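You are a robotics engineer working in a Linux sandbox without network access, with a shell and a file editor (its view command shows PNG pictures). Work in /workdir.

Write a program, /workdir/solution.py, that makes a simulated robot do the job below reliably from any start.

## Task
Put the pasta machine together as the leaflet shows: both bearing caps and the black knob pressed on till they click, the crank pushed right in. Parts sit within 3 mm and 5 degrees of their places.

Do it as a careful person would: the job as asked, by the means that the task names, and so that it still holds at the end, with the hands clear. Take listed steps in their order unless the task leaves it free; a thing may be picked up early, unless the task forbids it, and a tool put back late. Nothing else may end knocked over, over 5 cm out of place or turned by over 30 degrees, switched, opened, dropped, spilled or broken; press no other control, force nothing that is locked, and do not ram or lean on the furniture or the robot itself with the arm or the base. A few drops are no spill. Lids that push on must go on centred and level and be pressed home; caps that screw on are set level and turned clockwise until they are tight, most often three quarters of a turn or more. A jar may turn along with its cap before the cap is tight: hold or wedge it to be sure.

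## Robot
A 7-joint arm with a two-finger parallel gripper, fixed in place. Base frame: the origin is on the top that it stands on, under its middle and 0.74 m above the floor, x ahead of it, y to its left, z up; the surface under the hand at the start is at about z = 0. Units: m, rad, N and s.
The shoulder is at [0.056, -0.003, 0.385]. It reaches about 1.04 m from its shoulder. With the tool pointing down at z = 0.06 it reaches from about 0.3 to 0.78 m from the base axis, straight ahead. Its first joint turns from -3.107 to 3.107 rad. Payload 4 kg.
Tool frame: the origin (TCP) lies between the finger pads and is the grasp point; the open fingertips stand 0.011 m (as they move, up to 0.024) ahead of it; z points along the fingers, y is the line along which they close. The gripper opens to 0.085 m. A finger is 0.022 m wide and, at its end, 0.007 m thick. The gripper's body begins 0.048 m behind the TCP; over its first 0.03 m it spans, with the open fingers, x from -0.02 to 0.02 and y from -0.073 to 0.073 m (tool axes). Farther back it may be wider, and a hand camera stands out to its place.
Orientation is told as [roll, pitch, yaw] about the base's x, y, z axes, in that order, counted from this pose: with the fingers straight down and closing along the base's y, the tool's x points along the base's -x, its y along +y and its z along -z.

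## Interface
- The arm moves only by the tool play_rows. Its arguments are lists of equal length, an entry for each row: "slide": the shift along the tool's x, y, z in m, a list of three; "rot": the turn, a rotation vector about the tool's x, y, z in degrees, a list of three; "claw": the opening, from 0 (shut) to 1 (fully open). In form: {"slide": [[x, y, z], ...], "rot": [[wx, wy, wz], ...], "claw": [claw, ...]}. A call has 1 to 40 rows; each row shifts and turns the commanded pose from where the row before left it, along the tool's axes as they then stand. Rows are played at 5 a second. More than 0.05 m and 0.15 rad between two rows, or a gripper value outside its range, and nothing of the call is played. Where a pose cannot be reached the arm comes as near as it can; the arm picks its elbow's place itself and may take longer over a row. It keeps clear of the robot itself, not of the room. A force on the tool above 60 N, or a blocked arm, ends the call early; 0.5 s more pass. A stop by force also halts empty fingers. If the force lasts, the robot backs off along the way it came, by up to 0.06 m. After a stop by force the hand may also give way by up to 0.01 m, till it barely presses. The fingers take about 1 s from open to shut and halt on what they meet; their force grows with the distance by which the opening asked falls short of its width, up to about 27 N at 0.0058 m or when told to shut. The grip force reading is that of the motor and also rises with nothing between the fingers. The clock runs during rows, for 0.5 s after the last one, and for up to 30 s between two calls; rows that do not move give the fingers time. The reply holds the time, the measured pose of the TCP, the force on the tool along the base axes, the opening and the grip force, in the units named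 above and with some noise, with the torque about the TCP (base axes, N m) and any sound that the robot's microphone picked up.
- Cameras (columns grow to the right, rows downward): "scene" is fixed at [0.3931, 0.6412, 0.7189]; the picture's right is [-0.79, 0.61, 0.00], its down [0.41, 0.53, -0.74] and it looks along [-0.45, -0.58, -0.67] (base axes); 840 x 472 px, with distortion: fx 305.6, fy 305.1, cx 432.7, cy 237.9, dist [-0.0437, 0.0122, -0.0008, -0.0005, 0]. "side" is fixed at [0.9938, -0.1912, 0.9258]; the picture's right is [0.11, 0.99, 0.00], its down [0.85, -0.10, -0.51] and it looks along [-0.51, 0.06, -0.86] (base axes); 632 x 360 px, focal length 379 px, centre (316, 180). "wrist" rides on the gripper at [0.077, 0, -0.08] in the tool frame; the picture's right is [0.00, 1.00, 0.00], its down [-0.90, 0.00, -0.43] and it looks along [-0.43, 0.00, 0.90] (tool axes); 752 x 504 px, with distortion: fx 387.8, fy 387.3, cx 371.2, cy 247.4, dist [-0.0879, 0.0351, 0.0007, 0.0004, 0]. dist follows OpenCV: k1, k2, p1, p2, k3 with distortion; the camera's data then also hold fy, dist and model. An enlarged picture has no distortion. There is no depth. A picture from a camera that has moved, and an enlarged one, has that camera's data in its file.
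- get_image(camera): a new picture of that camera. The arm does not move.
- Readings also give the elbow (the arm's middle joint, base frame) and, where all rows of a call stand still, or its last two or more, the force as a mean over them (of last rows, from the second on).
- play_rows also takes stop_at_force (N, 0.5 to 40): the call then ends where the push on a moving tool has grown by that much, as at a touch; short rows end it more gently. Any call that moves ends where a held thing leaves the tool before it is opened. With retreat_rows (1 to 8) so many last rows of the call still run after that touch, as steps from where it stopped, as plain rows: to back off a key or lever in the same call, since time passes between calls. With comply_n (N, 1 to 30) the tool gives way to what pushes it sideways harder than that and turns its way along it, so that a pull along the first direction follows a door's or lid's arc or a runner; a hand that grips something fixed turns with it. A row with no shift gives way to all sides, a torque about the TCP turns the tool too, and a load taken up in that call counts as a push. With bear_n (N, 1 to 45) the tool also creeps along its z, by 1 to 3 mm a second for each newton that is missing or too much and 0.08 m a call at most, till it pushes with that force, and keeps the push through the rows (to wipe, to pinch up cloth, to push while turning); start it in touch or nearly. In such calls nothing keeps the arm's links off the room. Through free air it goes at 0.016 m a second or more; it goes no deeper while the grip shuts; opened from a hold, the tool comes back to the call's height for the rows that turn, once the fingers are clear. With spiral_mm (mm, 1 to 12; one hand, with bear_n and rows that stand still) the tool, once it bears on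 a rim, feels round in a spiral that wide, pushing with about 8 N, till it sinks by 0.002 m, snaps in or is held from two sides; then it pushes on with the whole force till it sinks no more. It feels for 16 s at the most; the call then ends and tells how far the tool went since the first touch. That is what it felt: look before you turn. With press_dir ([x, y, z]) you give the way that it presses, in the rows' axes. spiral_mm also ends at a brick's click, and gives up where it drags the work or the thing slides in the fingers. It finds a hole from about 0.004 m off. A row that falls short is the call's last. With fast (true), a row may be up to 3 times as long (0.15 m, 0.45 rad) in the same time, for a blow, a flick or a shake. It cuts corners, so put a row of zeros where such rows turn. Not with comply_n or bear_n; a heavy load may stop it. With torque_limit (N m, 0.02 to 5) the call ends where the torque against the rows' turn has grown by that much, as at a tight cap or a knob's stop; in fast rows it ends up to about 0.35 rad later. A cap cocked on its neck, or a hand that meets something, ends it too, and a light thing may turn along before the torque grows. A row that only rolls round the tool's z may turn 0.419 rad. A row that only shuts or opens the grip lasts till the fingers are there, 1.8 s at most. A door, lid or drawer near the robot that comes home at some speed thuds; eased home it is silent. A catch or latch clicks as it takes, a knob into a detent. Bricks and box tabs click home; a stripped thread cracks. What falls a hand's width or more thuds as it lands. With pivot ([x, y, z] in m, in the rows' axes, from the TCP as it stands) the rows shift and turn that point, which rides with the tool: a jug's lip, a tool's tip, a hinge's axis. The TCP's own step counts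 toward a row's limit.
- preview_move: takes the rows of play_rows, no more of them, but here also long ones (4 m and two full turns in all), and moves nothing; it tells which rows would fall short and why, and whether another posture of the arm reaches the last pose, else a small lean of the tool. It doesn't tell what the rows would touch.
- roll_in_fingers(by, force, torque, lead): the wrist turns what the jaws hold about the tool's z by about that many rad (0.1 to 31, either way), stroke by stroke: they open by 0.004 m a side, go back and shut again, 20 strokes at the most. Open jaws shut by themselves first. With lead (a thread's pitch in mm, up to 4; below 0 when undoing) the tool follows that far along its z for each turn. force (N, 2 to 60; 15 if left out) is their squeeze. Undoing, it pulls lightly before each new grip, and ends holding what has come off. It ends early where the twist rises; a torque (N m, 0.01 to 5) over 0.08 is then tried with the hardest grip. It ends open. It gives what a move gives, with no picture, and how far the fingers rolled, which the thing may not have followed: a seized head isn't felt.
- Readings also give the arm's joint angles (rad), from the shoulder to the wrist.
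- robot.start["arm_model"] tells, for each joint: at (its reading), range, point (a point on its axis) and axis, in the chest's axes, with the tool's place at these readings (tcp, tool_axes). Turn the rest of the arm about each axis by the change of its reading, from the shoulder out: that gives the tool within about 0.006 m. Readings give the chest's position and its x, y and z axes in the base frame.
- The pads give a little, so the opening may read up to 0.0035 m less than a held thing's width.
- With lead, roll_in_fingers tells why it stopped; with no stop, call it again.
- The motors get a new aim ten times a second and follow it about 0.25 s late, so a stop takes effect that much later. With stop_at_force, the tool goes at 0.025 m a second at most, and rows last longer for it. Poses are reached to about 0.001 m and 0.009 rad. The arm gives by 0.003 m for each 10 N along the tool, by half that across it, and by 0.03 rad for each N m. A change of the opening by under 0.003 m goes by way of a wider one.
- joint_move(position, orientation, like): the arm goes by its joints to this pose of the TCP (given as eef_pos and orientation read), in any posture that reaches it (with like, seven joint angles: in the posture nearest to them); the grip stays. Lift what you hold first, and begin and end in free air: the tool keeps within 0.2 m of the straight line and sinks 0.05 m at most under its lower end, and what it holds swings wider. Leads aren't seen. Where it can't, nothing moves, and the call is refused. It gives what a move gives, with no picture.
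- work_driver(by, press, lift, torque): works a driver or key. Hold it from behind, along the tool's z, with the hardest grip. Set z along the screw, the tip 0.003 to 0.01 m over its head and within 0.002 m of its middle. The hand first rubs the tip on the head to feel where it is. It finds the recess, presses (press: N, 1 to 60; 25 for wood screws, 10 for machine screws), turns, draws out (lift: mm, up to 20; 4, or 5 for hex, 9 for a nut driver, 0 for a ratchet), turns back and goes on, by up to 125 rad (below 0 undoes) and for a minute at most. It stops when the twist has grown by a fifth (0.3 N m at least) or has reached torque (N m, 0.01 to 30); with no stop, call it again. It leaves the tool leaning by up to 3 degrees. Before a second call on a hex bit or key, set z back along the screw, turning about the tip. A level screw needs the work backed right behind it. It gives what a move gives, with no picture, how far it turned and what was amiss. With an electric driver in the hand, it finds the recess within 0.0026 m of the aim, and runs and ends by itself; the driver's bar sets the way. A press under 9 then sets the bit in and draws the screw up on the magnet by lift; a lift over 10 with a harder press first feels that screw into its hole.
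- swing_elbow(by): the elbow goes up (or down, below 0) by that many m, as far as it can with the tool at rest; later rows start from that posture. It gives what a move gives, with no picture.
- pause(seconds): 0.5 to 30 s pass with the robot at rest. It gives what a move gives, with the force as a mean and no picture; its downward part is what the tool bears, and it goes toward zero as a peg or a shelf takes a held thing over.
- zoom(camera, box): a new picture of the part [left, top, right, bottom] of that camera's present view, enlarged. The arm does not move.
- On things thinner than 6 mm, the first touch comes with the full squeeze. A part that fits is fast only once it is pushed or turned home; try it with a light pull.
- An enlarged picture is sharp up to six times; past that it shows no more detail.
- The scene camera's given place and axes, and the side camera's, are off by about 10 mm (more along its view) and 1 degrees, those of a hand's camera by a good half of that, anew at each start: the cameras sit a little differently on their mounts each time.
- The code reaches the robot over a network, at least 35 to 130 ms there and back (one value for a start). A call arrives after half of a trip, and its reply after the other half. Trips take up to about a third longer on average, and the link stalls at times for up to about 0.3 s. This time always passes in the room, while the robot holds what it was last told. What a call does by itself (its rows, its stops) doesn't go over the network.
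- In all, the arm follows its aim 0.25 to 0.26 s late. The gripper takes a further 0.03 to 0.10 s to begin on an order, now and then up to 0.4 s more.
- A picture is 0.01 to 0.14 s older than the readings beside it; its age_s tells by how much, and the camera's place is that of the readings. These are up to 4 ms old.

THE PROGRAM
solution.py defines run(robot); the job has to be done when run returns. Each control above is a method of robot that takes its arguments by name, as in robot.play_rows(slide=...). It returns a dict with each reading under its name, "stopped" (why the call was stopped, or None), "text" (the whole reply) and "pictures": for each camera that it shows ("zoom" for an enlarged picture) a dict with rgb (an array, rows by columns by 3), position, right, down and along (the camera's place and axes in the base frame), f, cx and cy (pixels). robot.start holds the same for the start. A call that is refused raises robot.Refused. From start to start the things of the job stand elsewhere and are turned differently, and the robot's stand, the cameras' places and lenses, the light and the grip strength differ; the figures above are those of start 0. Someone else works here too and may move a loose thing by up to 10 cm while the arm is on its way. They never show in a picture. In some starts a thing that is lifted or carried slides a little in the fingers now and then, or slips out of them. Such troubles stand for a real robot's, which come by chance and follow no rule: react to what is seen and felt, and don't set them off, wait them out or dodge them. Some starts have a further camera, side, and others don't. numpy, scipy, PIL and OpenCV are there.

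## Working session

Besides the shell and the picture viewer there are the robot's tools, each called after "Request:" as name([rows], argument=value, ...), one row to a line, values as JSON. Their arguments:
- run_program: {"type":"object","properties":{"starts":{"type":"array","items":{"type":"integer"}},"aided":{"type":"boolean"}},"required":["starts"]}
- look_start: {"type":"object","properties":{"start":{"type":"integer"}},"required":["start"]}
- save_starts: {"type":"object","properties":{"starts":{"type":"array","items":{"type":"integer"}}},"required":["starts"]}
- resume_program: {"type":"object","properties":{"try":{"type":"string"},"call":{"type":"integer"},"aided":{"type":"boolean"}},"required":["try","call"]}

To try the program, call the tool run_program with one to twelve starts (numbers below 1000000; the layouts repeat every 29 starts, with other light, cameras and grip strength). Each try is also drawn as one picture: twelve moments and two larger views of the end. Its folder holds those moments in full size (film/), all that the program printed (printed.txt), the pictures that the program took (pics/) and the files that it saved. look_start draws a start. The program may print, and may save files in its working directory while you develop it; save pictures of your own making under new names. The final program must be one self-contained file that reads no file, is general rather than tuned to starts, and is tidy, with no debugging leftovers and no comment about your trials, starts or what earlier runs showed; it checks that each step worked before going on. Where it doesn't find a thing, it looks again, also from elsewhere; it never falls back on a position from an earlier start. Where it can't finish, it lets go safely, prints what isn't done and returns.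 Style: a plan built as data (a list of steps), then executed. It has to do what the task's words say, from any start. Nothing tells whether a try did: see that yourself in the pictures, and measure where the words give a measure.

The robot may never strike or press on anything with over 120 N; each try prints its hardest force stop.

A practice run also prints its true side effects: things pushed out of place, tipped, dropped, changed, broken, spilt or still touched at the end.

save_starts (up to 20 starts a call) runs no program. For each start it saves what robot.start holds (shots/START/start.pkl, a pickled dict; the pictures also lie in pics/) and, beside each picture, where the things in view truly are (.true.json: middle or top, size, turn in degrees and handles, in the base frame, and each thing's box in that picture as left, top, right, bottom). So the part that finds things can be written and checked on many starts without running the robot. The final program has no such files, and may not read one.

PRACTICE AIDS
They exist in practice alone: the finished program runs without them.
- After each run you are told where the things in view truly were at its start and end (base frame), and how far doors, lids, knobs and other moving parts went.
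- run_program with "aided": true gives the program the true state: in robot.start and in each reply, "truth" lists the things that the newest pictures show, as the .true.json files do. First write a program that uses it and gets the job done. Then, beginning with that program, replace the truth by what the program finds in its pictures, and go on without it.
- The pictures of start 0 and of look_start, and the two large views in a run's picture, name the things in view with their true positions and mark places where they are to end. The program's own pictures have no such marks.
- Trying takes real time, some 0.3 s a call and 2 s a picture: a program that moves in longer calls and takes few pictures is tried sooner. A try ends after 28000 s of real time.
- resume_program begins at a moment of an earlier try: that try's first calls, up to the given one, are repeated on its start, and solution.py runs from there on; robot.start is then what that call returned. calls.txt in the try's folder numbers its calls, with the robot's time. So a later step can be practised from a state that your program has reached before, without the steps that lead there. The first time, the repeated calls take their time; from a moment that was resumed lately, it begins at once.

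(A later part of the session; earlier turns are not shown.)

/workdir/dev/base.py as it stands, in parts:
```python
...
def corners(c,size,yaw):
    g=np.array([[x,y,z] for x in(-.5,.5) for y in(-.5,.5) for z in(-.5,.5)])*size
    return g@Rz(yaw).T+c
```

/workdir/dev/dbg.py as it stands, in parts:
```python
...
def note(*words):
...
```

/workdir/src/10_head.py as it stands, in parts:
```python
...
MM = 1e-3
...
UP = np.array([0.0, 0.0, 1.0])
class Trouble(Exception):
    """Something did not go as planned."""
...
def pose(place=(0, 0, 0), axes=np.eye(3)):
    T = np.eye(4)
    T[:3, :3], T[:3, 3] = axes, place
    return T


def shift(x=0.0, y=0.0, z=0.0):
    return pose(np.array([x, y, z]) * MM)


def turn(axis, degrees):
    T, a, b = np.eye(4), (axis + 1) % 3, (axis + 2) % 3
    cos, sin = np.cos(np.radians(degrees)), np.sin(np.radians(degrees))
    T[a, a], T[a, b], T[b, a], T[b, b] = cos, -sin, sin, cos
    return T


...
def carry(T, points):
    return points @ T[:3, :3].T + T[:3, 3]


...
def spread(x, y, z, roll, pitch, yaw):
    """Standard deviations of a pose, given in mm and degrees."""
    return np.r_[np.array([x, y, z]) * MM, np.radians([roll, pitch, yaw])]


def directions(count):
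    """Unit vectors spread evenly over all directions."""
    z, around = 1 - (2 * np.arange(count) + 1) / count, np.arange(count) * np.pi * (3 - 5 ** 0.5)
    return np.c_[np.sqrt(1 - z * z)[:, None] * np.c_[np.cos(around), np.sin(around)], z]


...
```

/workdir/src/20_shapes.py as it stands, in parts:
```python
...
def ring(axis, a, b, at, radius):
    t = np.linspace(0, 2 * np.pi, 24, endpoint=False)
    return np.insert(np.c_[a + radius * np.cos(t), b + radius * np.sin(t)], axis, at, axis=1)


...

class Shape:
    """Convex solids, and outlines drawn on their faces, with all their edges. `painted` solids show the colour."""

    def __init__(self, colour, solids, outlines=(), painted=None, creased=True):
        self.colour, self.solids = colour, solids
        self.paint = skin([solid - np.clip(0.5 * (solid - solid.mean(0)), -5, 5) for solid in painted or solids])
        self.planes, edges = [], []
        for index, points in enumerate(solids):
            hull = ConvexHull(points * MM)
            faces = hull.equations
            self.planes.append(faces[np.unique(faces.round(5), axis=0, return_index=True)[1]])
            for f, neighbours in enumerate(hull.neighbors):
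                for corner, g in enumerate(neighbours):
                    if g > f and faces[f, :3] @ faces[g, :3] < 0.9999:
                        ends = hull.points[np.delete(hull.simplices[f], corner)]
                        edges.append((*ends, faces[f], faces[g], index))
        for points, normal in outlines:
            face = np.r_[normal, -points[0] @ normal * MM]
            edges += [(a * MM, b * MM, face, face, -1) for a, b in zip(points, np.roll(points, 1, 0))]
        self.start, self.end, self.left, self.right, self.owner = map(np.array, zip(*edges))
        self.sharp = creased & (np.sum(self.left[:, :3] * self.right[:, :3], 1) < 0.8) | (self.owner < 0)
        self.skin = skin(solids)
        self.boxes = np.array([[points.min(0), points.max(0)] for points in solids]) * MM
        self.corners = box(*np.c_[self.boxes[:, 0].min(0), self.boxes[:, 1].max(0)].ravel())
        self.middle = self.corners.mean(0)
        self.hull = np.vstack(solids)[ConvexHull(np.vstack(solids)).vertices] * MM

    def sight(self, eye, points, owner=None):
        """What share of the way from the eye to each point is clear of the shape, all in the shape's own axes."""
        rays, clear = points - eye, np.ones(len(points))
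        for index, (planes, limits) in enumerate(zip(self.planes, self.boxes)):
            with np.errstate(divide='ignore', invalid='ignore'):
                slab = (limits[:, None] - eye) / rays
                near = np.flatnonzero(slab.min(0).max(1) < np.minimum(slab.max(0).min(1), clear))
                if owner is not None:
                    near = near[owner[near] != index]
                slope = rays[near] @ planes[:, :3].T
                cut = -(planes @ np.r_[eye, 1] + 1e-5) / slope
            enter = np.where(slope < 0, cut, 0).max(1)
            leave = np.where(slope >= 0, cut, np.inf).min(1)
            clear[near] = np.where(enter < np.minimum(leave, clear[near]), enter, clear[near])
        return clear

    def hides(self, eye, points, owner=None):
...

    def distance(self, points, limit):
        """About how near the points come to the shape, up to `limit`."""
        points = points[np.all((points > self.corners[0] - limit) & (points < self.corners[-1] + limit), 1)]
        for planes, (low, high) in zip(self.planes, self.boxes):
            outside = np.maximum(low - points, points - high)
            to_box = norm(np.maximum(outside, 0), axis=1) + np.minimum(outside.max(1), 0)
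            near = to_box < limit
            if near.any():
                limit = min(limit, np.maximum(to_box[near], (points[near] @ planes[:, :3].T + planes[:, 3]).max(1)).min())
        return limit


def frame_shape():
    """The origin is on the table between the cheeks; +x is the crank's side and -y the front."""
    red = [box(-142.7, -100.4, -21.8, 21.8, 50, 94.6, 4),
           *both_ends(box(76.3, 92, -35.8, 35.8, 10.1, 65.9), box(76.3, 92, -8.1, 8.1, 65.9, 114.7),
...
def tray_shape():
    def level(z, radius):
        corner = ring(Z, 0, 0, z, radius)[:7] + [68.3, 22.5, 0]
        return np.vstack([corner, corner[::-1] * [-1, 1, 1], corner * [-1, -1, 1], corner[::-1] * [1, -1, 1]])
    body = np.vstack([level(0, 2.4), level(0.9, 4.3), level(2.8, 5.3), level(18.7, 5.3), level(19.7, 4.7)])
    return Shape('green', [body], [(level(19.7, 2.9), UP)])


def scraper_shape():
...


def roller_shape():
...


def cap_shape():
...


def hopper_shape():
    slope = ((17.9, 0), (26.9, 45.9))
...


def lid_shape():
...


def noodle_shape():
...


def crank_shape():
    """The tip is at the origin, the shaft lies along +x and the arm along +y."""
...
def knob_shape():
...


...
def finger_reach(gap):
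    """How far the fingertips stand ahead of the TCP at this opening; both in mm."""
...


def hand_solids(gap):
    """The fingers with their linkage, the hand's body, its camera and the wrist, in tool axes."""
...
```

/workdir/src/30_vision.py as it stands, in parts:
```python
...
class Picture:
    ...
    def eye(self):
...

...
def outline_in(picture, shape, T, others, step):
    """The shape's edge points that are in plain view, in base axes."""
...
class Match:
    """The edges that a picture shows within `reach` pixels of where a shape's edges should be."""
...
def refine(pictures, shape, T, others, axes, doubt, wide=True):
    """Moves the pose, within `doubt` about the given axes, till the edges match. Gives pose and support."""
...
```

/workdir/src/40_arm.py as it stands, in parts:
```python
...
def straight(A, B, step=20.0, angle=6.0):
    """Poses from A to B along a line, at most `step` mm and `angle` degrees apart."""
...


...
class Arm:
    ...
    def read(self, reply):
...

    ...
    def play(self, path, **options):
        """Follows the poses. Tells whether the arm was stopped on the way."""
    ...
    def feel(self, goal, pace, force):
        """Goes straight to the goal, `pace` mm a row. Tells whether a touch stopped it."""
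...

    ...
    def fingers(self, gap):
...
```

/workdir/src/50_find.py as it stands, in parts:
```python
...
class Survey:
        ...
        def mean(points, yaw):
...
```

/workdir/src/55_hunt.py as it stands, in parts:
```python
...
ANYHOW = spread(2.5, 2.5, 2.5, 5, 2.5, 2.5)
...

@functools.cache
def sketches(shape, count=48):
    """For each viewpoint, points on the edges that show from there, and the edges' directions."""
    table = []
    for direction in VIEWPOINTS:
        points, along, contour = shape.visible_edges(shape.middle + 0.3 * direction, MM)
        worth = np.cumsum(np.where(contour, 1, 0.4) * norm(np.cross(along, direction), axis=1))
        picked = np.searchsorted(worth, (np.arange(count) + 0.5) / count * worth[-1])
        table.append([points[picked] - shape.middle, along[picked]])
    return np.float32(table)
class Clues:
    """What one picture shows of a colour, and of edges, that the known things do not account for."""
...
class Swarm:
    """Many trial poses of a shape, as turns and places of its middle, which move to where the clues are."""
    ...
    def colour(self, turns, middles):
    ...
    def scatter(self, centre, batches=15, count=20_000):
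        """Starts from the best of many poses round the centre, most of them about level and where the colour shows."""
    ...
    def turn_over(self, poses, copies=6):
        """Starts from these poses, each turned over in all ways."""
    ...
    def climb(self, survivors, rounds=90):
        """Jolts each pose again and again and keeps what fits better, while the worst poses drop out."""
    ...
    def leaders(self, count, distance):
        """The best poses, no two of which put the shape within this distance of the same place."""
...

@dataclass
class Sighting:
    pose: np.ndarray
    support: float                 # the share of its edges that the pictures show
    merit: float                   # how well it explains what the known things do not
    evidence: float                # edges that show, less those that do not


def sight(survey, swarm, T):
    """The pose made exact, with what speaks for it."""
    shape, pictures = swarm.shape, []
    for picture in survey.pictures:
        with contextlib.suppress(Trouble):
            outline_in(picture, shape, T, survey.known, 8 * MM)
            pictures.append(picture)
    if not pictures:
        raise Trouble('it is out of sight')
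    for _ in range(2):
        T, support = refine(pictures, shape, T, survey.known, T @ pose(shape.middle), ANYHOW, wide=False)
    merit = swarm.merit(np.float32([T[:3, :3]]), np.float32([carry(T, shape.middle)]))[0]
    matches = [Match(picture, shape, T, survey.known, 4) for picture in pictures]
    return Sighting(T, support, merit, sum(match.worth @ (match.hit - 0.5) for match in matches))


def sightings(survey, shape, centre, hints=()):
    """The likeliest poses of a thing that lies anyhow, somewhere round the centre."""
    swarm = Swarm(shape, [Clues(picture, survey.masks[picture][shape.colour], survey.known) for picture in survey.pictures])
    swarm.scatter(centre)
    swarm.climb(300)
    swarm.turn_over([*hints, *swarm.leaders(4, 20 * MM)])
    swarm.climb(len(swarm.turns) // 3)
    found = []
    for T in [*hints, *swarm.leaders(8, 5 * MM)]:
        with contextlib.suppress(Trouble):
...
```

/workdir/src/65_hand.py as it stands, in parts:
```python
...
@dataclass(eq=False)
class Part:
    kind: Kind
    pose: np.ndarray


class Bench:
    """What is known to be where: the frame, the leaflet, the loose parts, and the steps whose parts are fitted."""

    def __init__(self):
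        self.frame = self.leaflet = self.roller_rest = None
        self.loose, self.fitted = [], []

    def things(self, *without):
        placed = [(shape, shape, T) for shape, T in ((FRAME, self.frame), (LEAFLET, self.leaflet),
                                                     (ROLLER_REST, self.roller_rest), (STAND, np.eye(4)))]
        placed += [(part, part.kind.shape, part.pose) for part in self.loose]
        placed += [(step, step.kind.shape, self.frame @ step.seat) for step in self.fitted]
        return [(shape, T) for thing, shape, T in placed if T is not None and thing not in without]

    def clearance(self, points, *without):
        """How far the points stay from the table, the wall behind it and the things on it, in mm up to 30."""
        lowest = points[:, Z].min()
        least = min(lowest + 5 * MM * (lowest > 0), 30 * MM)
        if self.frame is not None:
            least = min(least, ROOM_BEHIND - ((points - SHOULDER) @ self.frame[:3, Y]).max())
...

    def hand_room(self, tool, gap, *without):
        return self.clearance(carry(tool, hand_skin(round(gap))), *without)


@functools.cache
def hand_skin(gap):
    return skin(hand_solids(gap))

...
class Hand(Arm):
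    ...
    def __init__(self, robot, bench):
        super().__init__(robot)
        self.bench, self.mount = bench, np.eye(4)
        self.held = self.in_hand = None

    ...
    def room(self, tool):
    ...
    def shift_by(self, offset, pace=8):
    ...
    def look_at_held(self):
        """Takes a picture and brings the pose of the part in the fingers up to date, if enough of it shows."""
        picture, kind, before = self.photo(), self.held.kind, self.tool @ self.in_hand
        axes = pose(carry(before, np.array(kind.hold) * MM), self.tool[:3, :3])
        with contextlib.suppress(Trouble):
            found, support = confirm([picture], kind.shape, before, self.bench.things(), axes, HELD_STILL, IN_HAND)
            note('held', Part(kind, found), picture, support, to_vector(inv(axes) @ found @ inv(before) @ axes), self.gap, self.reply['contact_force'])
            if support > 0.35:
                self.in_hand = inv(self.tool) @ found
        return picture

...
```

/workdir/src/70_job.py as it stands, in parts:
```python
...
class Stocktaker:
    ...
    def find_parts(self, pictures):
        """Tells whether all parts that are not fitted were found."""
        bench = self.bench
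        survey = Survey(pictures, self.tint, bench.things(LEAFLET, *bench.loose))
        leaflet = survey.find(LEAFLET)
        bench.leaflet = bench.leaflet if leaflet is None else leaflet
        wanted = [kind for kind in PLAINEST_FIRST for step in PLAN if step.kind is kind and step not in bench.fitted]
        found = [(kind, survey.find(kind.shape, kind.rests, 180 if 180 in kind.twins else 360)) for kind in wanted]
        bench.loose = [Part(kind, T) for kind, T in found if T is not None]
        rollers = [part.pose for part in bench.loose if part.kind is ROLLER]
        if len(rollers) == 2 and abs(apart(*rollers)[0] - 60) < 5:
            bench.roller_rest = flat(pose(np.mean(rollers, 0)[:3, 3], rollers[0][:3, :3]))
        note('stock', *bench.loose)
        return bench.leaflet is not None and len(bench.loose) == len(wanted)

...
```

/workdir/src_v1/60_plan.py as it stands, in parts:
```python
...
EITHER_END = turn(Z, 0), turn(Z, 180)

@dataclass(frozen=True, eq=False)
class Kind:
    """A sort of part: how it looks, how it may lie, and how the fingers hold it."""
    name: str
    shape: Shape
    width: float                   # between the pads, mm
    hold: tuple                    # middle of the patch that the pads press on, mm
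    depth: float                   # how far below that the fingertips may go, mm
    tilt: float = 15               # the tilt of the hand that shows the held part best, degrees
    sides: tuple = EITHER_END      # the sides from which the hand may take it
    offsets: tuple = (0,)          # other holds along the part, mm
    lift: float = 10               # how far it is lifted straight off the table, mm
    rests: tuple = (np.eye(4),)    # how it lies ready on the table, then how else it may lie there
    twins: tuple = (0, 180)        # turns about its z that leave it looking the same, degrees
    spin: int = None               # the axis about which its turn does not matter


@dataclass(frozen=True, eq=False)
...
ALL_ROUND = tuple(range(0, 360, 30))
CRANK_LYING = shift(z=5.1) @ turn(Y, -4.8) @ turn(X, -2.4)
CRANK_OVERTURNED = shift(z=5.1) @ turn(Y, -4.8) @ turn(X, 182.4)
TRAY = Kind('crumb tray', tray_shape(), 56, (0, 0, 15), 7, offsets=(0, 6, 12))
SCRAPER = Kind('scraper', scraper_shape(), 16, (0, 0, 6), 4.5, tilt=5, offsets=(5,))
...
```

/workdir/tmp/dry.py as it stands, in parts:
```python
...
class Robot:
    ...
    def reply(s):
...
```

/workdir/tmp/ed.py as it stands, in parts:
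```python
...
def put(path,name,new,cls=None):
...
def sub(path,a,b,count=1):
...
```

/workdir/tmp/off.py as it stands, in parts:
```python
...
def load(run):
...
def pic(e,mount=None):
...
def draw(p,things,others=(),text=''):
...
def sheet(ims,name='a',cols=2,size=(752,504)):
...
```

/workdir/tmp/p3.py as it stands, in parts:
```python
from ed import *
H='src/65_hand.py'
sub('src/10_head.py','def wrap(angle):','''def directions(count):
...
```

View /workdir/runs/025_start6/pics/000_side.png

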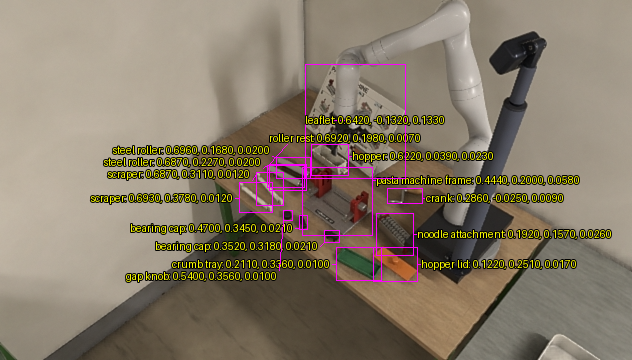

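View /workdir/start0/pics/000_scene.png

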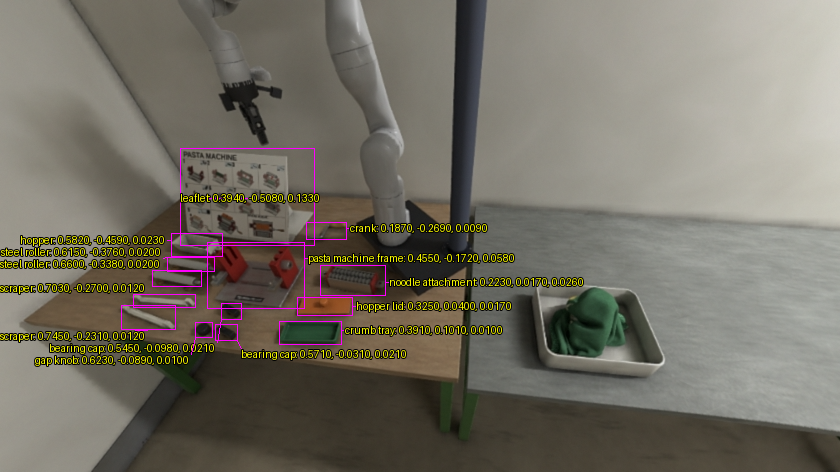

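```bash
cd /workdir && cp -r src src_v2 && cd tmp && cat > e.py <<'EOF'
from ed import *
U='src/55_hunt.py'; H='src/65_hand.py'
s=open(U).read()
s=s[:s.index('@dataclass\nclass Sighting')]+'''@dataclass
class Sighting:
    pose: np.ndarray
    evidence: float                # how many more of its edge points the pictures show than lack


def sight(survey, shape, T):
    """The pose made exact, with what speaks for it."""
    pictures = []
    for picture in survey.pictures:
        with contextlib.suppress(Trouble):
            outline_in(picture, shape, T, survey.known, 8 * MM)
            pictures.append(picture)
    with contextlib.suppress(Trouble):
        for _ in range(2 * bool(pictures)):
            T = refine(pictures, shape, T, survey.known, T @ pose(shape.middle), ANYHOW, wide=False)[0]
        matches = [Match(picture, shape, T, survey.known, 4) for picture in pictures]
        return Sighting(T, sum(match.worth @ (match.hit - 0.5) for match in matches))
    return Sighting(T, 0)


def sightings(survey, shape, centre, hints=()):
    """The likeliest poses of a thing that lies anyhow, somewhere round the centre; the best comes first."""
    swarm = Swarm(shape, [Clues(picture, survey.masks[picture][shape.colour], survey.known) for picture in survey.pictures])
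    swarm.scatter(centre)
    swarm.climb(300)
    swarm.turn_over([*hints, *swarm.leaders(4, 20 * MM)])
    swarm.climb(len(swarm.turns) // 3)
    found = [sight(survey, shape, T) for T in (*hints, *swarm.leaders(8, 5 * MM))]
    best = max(found, key=lambda sighting: sighting.evidence).pose @ pose(shape.middle)
    found += [sight(survey, shape, best @ turn(X, angle) @ pose(-shape.middle)) for angle in (90, 180, 270)]
    return sorted(found, key=lambda sighting: -sighting.evidence)
'''
open(U,'w').write(s)

# ---- kinds
s=open(P).read()
s=s.replace('''@dataclass(frozen=True, eq=False)
class Kind:''','''def across(axis, width, *points):
    """Holds whose pads close along this axis on these points: each as axes whose y is that line, and the width."""
    line = turn(Z, 90), np.eye(4), turn(X, 90)
    return [(shift(*point) @ line[axis], width) for point in points]


def all_round(width, *points):
    """Holds on a rod that lies along x."""
    return [(shift(*point) @ turn(X, angle), width) for point in points for angle in range(0, 180, 15)]


@dataclass(frozen=True, eq=False)
class Kind:''')
s=s.replace('''    spin: int = None               # the axis about which its turn does not matter
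''','''    spin: int = None               # the axis about which its turn does not matter
    holds: list = ()               # the holds by which it is taken up when it has fallen
''')
a=s.index('TRAY = Kind'); b=s.index('PLAINEST_FIRST')
s=s[:a]+'''TRAY = Kind('crumb tray', tray_shape(), 56, (0, 0, 15), 7, offsets=(0, 6, 12),
            holds=across(Y, 56, (0, 0, 10), (25, 0, 10), (50, 0, 10)) + across(Z, 19.7, (0, 22, 10), (40, 22, 10)))
SCRAPER = Kind('scraper', scraper_shape(), 16, (0, 0, 6), 4.5, tilt=5, offsets=(5,),
               holds=across(Y, 16, (0, 0, 5), (28, 0, 5), (55, 0, 5)) + across(Z, 16.4, (0, 0, 8.2), (28, 0, 8.2), (55, 0, 8.2))
               + across(X, 14.2, (83.7, 0, 23), (83.7, 0, 29)) + across(Y, 9.6, (83.7, 0, 14)))
ROLLER = Kind('steel roller', roller_shape(), 25, (0, 0, 0), 7, tilt=10, lift=20, rests=(shift(z=20.2), shift(z=12.5)), spin=X,
              holds=all_round(25, (0, 0, 0), (20, 0, 0), (45, 0, 0)))
CAP = Kind('bearing cap', cap_shape(), 54, (0, 0, 23), 6.5, tilt=0,
           holds=across(Y, 54, (0, 0, 22)) + across(X, 15.2, (0, 0, 22), (0, 16, 20)) + across(Z, 30, (0, 15, 15)))
HOPPER = Kind('hopper', hopper_shape(), 54, (0, 0, 45), 18,
              holds=across(Y, 54, (0, 0, 42), (40, 0, 42)) + across(Y, 47, (0, 0, 18), (50, 0, 18))
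              + across(X, 2.8, (70.5, 0, 36), (70.5, 0, 9)) + across(Z, 46, (0, 19, 23)))
LID = Kind('hopper lid', lid_shape(), 21.8, (0, 0, 25), 12, tilt=10,
           holds=across(Y, 21.8, (0, 0, 25)) + across(X, 21.8, (0, 0, 25)) + across(Y, 55.4, (0, 0, 9), (25, 0, 9), (50, 0, 9))
           + across(Z, 10.4, (28, 17, 5.2), (62, 0, 5.2)))
NOODLE = Kind('noodle attachment', noodle_shape(), 48, (0, 0, 37), 8,
              holds=across(Y, 48, (0, 0, 34), (20, 0, 34), (0, 0, 14), (20, 0, 14)) + across(Z, 44.5, (0, 18, 22.2), (20, 18, 22.2)))
CRANK = Kind('crank', crank_shape(), 10, (35, 0, 0), 6, tilt=0, sides=(*EITHER_END, turn(X, 180), turn(Y, 180)),
             rests=(CRANK_LYING, CRANK_OVERTURNED), twins=(0,),
             holds=all_round(10, (35, 0, 0)) + all_round(21, (98, 67.9, 0)) + across(X, 10, (55.8, 34, 0)) + across(Z, 10, (55.8, 34, 0)))
KNOB = Kind('gap knob', knob_shape(), 32, (0, 0, 12), 7, tilt=0, sides=tuple(turn(Z, yaw) for yaw in ALL_ROUND),
            twins=ALL_ROUND, spin=Z, holds=across(Y, 32, (0, 0, 10)) + across(Z, 19.6, (0, 4, 9.8)))
'''+s[b:]
open(P,'w').write(s)

# ---- bench and hand
sub(H,'''class Part:
    kind: Kind
    pose: np.ndarray
''','''class Part:
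    kind: Kind
    pose: np.ndarray

    @property
    def middle(self):
        return carry(self.pose, self.kind.shape.middle)

    @property
    def skin(self):
        return carry(self.pose, self.kind.shape.skin)

    def coincides(self, other, tolerance):
        """Whether the two are alike and fill the same space, to within so many mm."""
        return self.kind is other.kind and cKDTree(self.skin).query(other.skin)[0].max() < tolerance * MM


@dataclass(eq=False)
class Grip:
    cost: float
    pose: np.ndarray               # the tool's, in the part's axes
    width: float                   # between the pads, mm
    opening: float                 # between the pads as they come, mm
''')
sub(H,'''        self.loose, self.fitted = [], []
''','''        self.loose, self.fitted = [], []
        self.astray = []               # parts that fell, or were otherwise not where they should be, as last known
''')
sub(H,'''    def hand_room(self, tool, gap, *without):
        return self.clearance(carry(tool, hand_skin(round(gap))), *without)
''','''    def hand_room(self, tool, gap, *without):
        return self.clearance(carry(tool, hand_skin(round(gap))), *without)

    def lose(self, part):
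        self.loose = [other for other in self.loose if other is not part]
        self.astray.append(part)
''')
sub(H,'''@functools.cache
def hand_skin(gap):
    return skin(hand_solids(gap))
''','''@functools.cache
def hand_skin(gap):
    return skin(hand_solids(gap))


@functools.cache
def hand_corners(gap):
    return np.vstack(hand_solids(gap)) * MM
''')
sub(H,"self.held = self.in_hand = None","self.held = self.in_hand = self.width = None")
sub(H,"axes = pose(carry(before, np.array(kind.hold) * MM), self.tool[:3, :3])","axes = self.tool @ shift(z=finger_reach(self.width) - 7)")
put(H,'let_go','''
    def draw_out(self, distance):
        """Draws the held part out of where it lies: upward if that way is clear, else along the roomiest line."""
        def crowding(way):
            rooms = np.array([self.room(pose(way * far * MM) @ self.aim) for far in steps])
            return np.sum(np.maximum(np.minimum(steps / 3, 4) - rooms, 0) + 3 * np.maximum(-rooms, 0)) + 2 * (1 - way[Z])
        steps = distance * np.array([0.15, 0.3, 0.5, 0.75, 1])
        ways = [UP] if crowding(UP) < 3 else sorted([UP, *directions(120)[:56]], key=crowding)
        start = self.aim
        for way in ways[:4]:
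            goal = pose(way * distance * MM) @ start
            stopped = self.feel(goal, 5, 16)
            note('draw out', way, distance, stopped, self.reply['contact_force'], self.room(self.aim))
            if not stopped:
                return
            self.play(straight(self.aim, start, 4))
        raise Trouble('it is stuck')

    def let_go(self, slack, distance=20):
        """Opens the fingers a little and draws them off."""
        self.fingers(self.width + slack)
        note('open', self.gap, self.reply['contact_force'], self.reply['text'])
        self.held = None
        self.shift_by(-distance * self.aim[:3, Z], 7)
''','Hand')
EOF
python3 e.py
```

```text
(no output)
```

```bash
cd /workdir/tmp && cat > e.py <<'EOF'
from ed import *
sub(S,'''class Shape:
    """Convex solids, and outlines drawn on their faces, with all their edges. `painted` solids show the colour."""

    def __init__(self, colour, solids, outlines=(), painted=None, creased=True):
        self.colour, self.solids = colour, solids
''','''def planes_of(solid):
    faces = ConvexHull(solid * MM).equations
    return faces[np.unique(faces.round(5), axis=0, return_index=True)[1]]


def outside(planes, points):
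    """About how far outside a convex solid each point is."""
    return (points @ planes[:, :3].T + planes[:, 3]).max(1)


def passage(planes, eye, rays):
    """Where rays from the eye enter and leave a convex solid, as shares of their length."""
    slope = rays @ planes[:, :3].T + 1e-12
    cut = -(planes @ np.r_[eye, 1] + 1e-5) / slope
    return np.where(slope < 0, cut, 0).max(1), np.where(slope > 0, cut, np.inf).min(1)


class Shape:
    """Convex solids less a hollow, with their edges and outlines on their faces. `painted` solids show the colour."""

    def __init__(self, colour, solids, outlines=(), painted=None, hollow=None, creased=True):
        self.colour, self.solids = colour, solids
        self.planes, self.hollow = [planes_of(solid) for solid in solids], None if hollow is None else planes_of(hollow)
''')
sub(S,"        self.planes, edges = [], []\n","        edges = []\n")
sub(S,"            self.planes.append(faces[np.unique(faces.round(5), axis=0, return_index=True)[1]])\n","")
put(S,'sight','''
    def sight(self, eye, points, owner=None):
        """What share of the way from the eye to each point is clear of the shape, all in the shape's own axes."""
        rays, clear = points - eye, np.ones(len(points))
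        for index, (planes, limits) in enumerate(zip(self.planes, self.boxes)):
            slab = (limits[:, None] - eye) / (rays + 1e-12)
            near = np.flatnonzero(slab.min(0).max(1) < np.minimum(slab.max(0).min(1), clear))
            if owner is not None:
                near = near[owner[near] != index]
            enter, leave = passage(planes, eye, rays[near])
            if self.hollow is not None:
                into, out = passage(self.hollow, eye, rays[near])
                enter = np.where((into <= enter) & (enter < out), out, enter)
            clear[near] = np.where(enter < np.minimum(leave, clear[near]), enter, clear[near])
        return clear
''','Shape')
put(S,'distance','''
    def distance(self, points, limit):
        """About how near the points come to the shape, up to `limit`."""
        points = points[np.all((points > self.corners[0] - limit) & (points < self.corners[-1] + limit), 1)]
        for planes, (low, high) in zip(self.planes, self.boxes):
            beyond = np.maximum(low - points, points - high)
            to_box = norm(np.maximum(beyond, 0), axis=1) + np.minimum(beyond.max(1), 0)
            near = to_box < limit
            if near.any():
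                gaps = np.maximum(to_box[near], outside(planes, points[near]))
                if self.hollow is not None:
                    gaps = np.maximum(gaps, -outside(self.hollow, points[near]))
                limit = min(limit, gaps.min())
        return limit
''','Shape')
put(S,'tray_shape','''
def tray_shape(floor=2.4, inner=2.9):
    def level(z, radius):
        corner = ring(Z, 0, 0, z, radius)[:7] + [68.3, 22.5, 0]
        return np.vstack([corner, corner[::-1] * [-1, 1, 1], corner * [-1, -1, 1], corner[::-1] * [1, -1, 1]])
    body = np.vstack([level(0, 2.4), level(0.9, 4.3), level(2.8, 5.3), level(18.7, 5.3), level(19.7, 4.7)])
    return Shape('green', [body], [(level(19.7, 2.9), UP), (level(floor, inner), UP)],
                 hollow=np.vstack([level(floor, 2.9), level(99, 2.9)]))
''')
EOF
python3 e.py; cat > z2.py <<'EOF'
from off import *
ims=[]; data=[]
for run in ('022_63','022_61','022_67','022_62'):
    for e in load(run):
        st=e['state']
        if st['fitted']: break
        if st['held']: T=e['tool']@st['in_hand']
        else:
            T=[T for n,T in st['loose'] if n=='crumb tray']
            if not T: continue
            T=T[0]
        p=pic(e)
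        if norm(p.eye-T[:3,3])>0.25: continue
        try: T,s=refine([p],TRAY.shape,T,[],T,spread(2,2,2,1,1,1),wide=False)
        except Trouble: continue
        data.append((p,T))
        if len(data)%5==1: ims+=[draw(p,[]),draw(p,[(TRAY.shape,T)])]
print(len(data))
for fl in (1.5,2,2.5,3,3.5,4,5):
    row=[]
    for inner in (1,2,2.5,2.9):
        sh=tray_shape(fl,inner); h=[]
        for p,T in data:
            m=Match(p,sh,T,[],4); q=carry(inv(T),m.points)/MM
            h.append(m.hit[(np.abs(q[:,2]-fl)<0.01)])
        row.append(np.concatenate(h).mean())
    print(fl,np.array(row))
sheet(ims[:8],cols=4,size=(495,340))
EOF
python3 z2.py
```

```text
38
1.5 [0.39 0.36 0.5  0.55]
2 [0.38 0.38 0.54 0.58]
2.5 [0.36 0.43 0.61 0.59]
3 [0.35 0.52 0.62 0.56]
3.5 [0.37 0.56 0.58 0.49]
4 [0.4  0.56 0.53 0.49]
5 [0.37 0.59 0.53 0.44]
```

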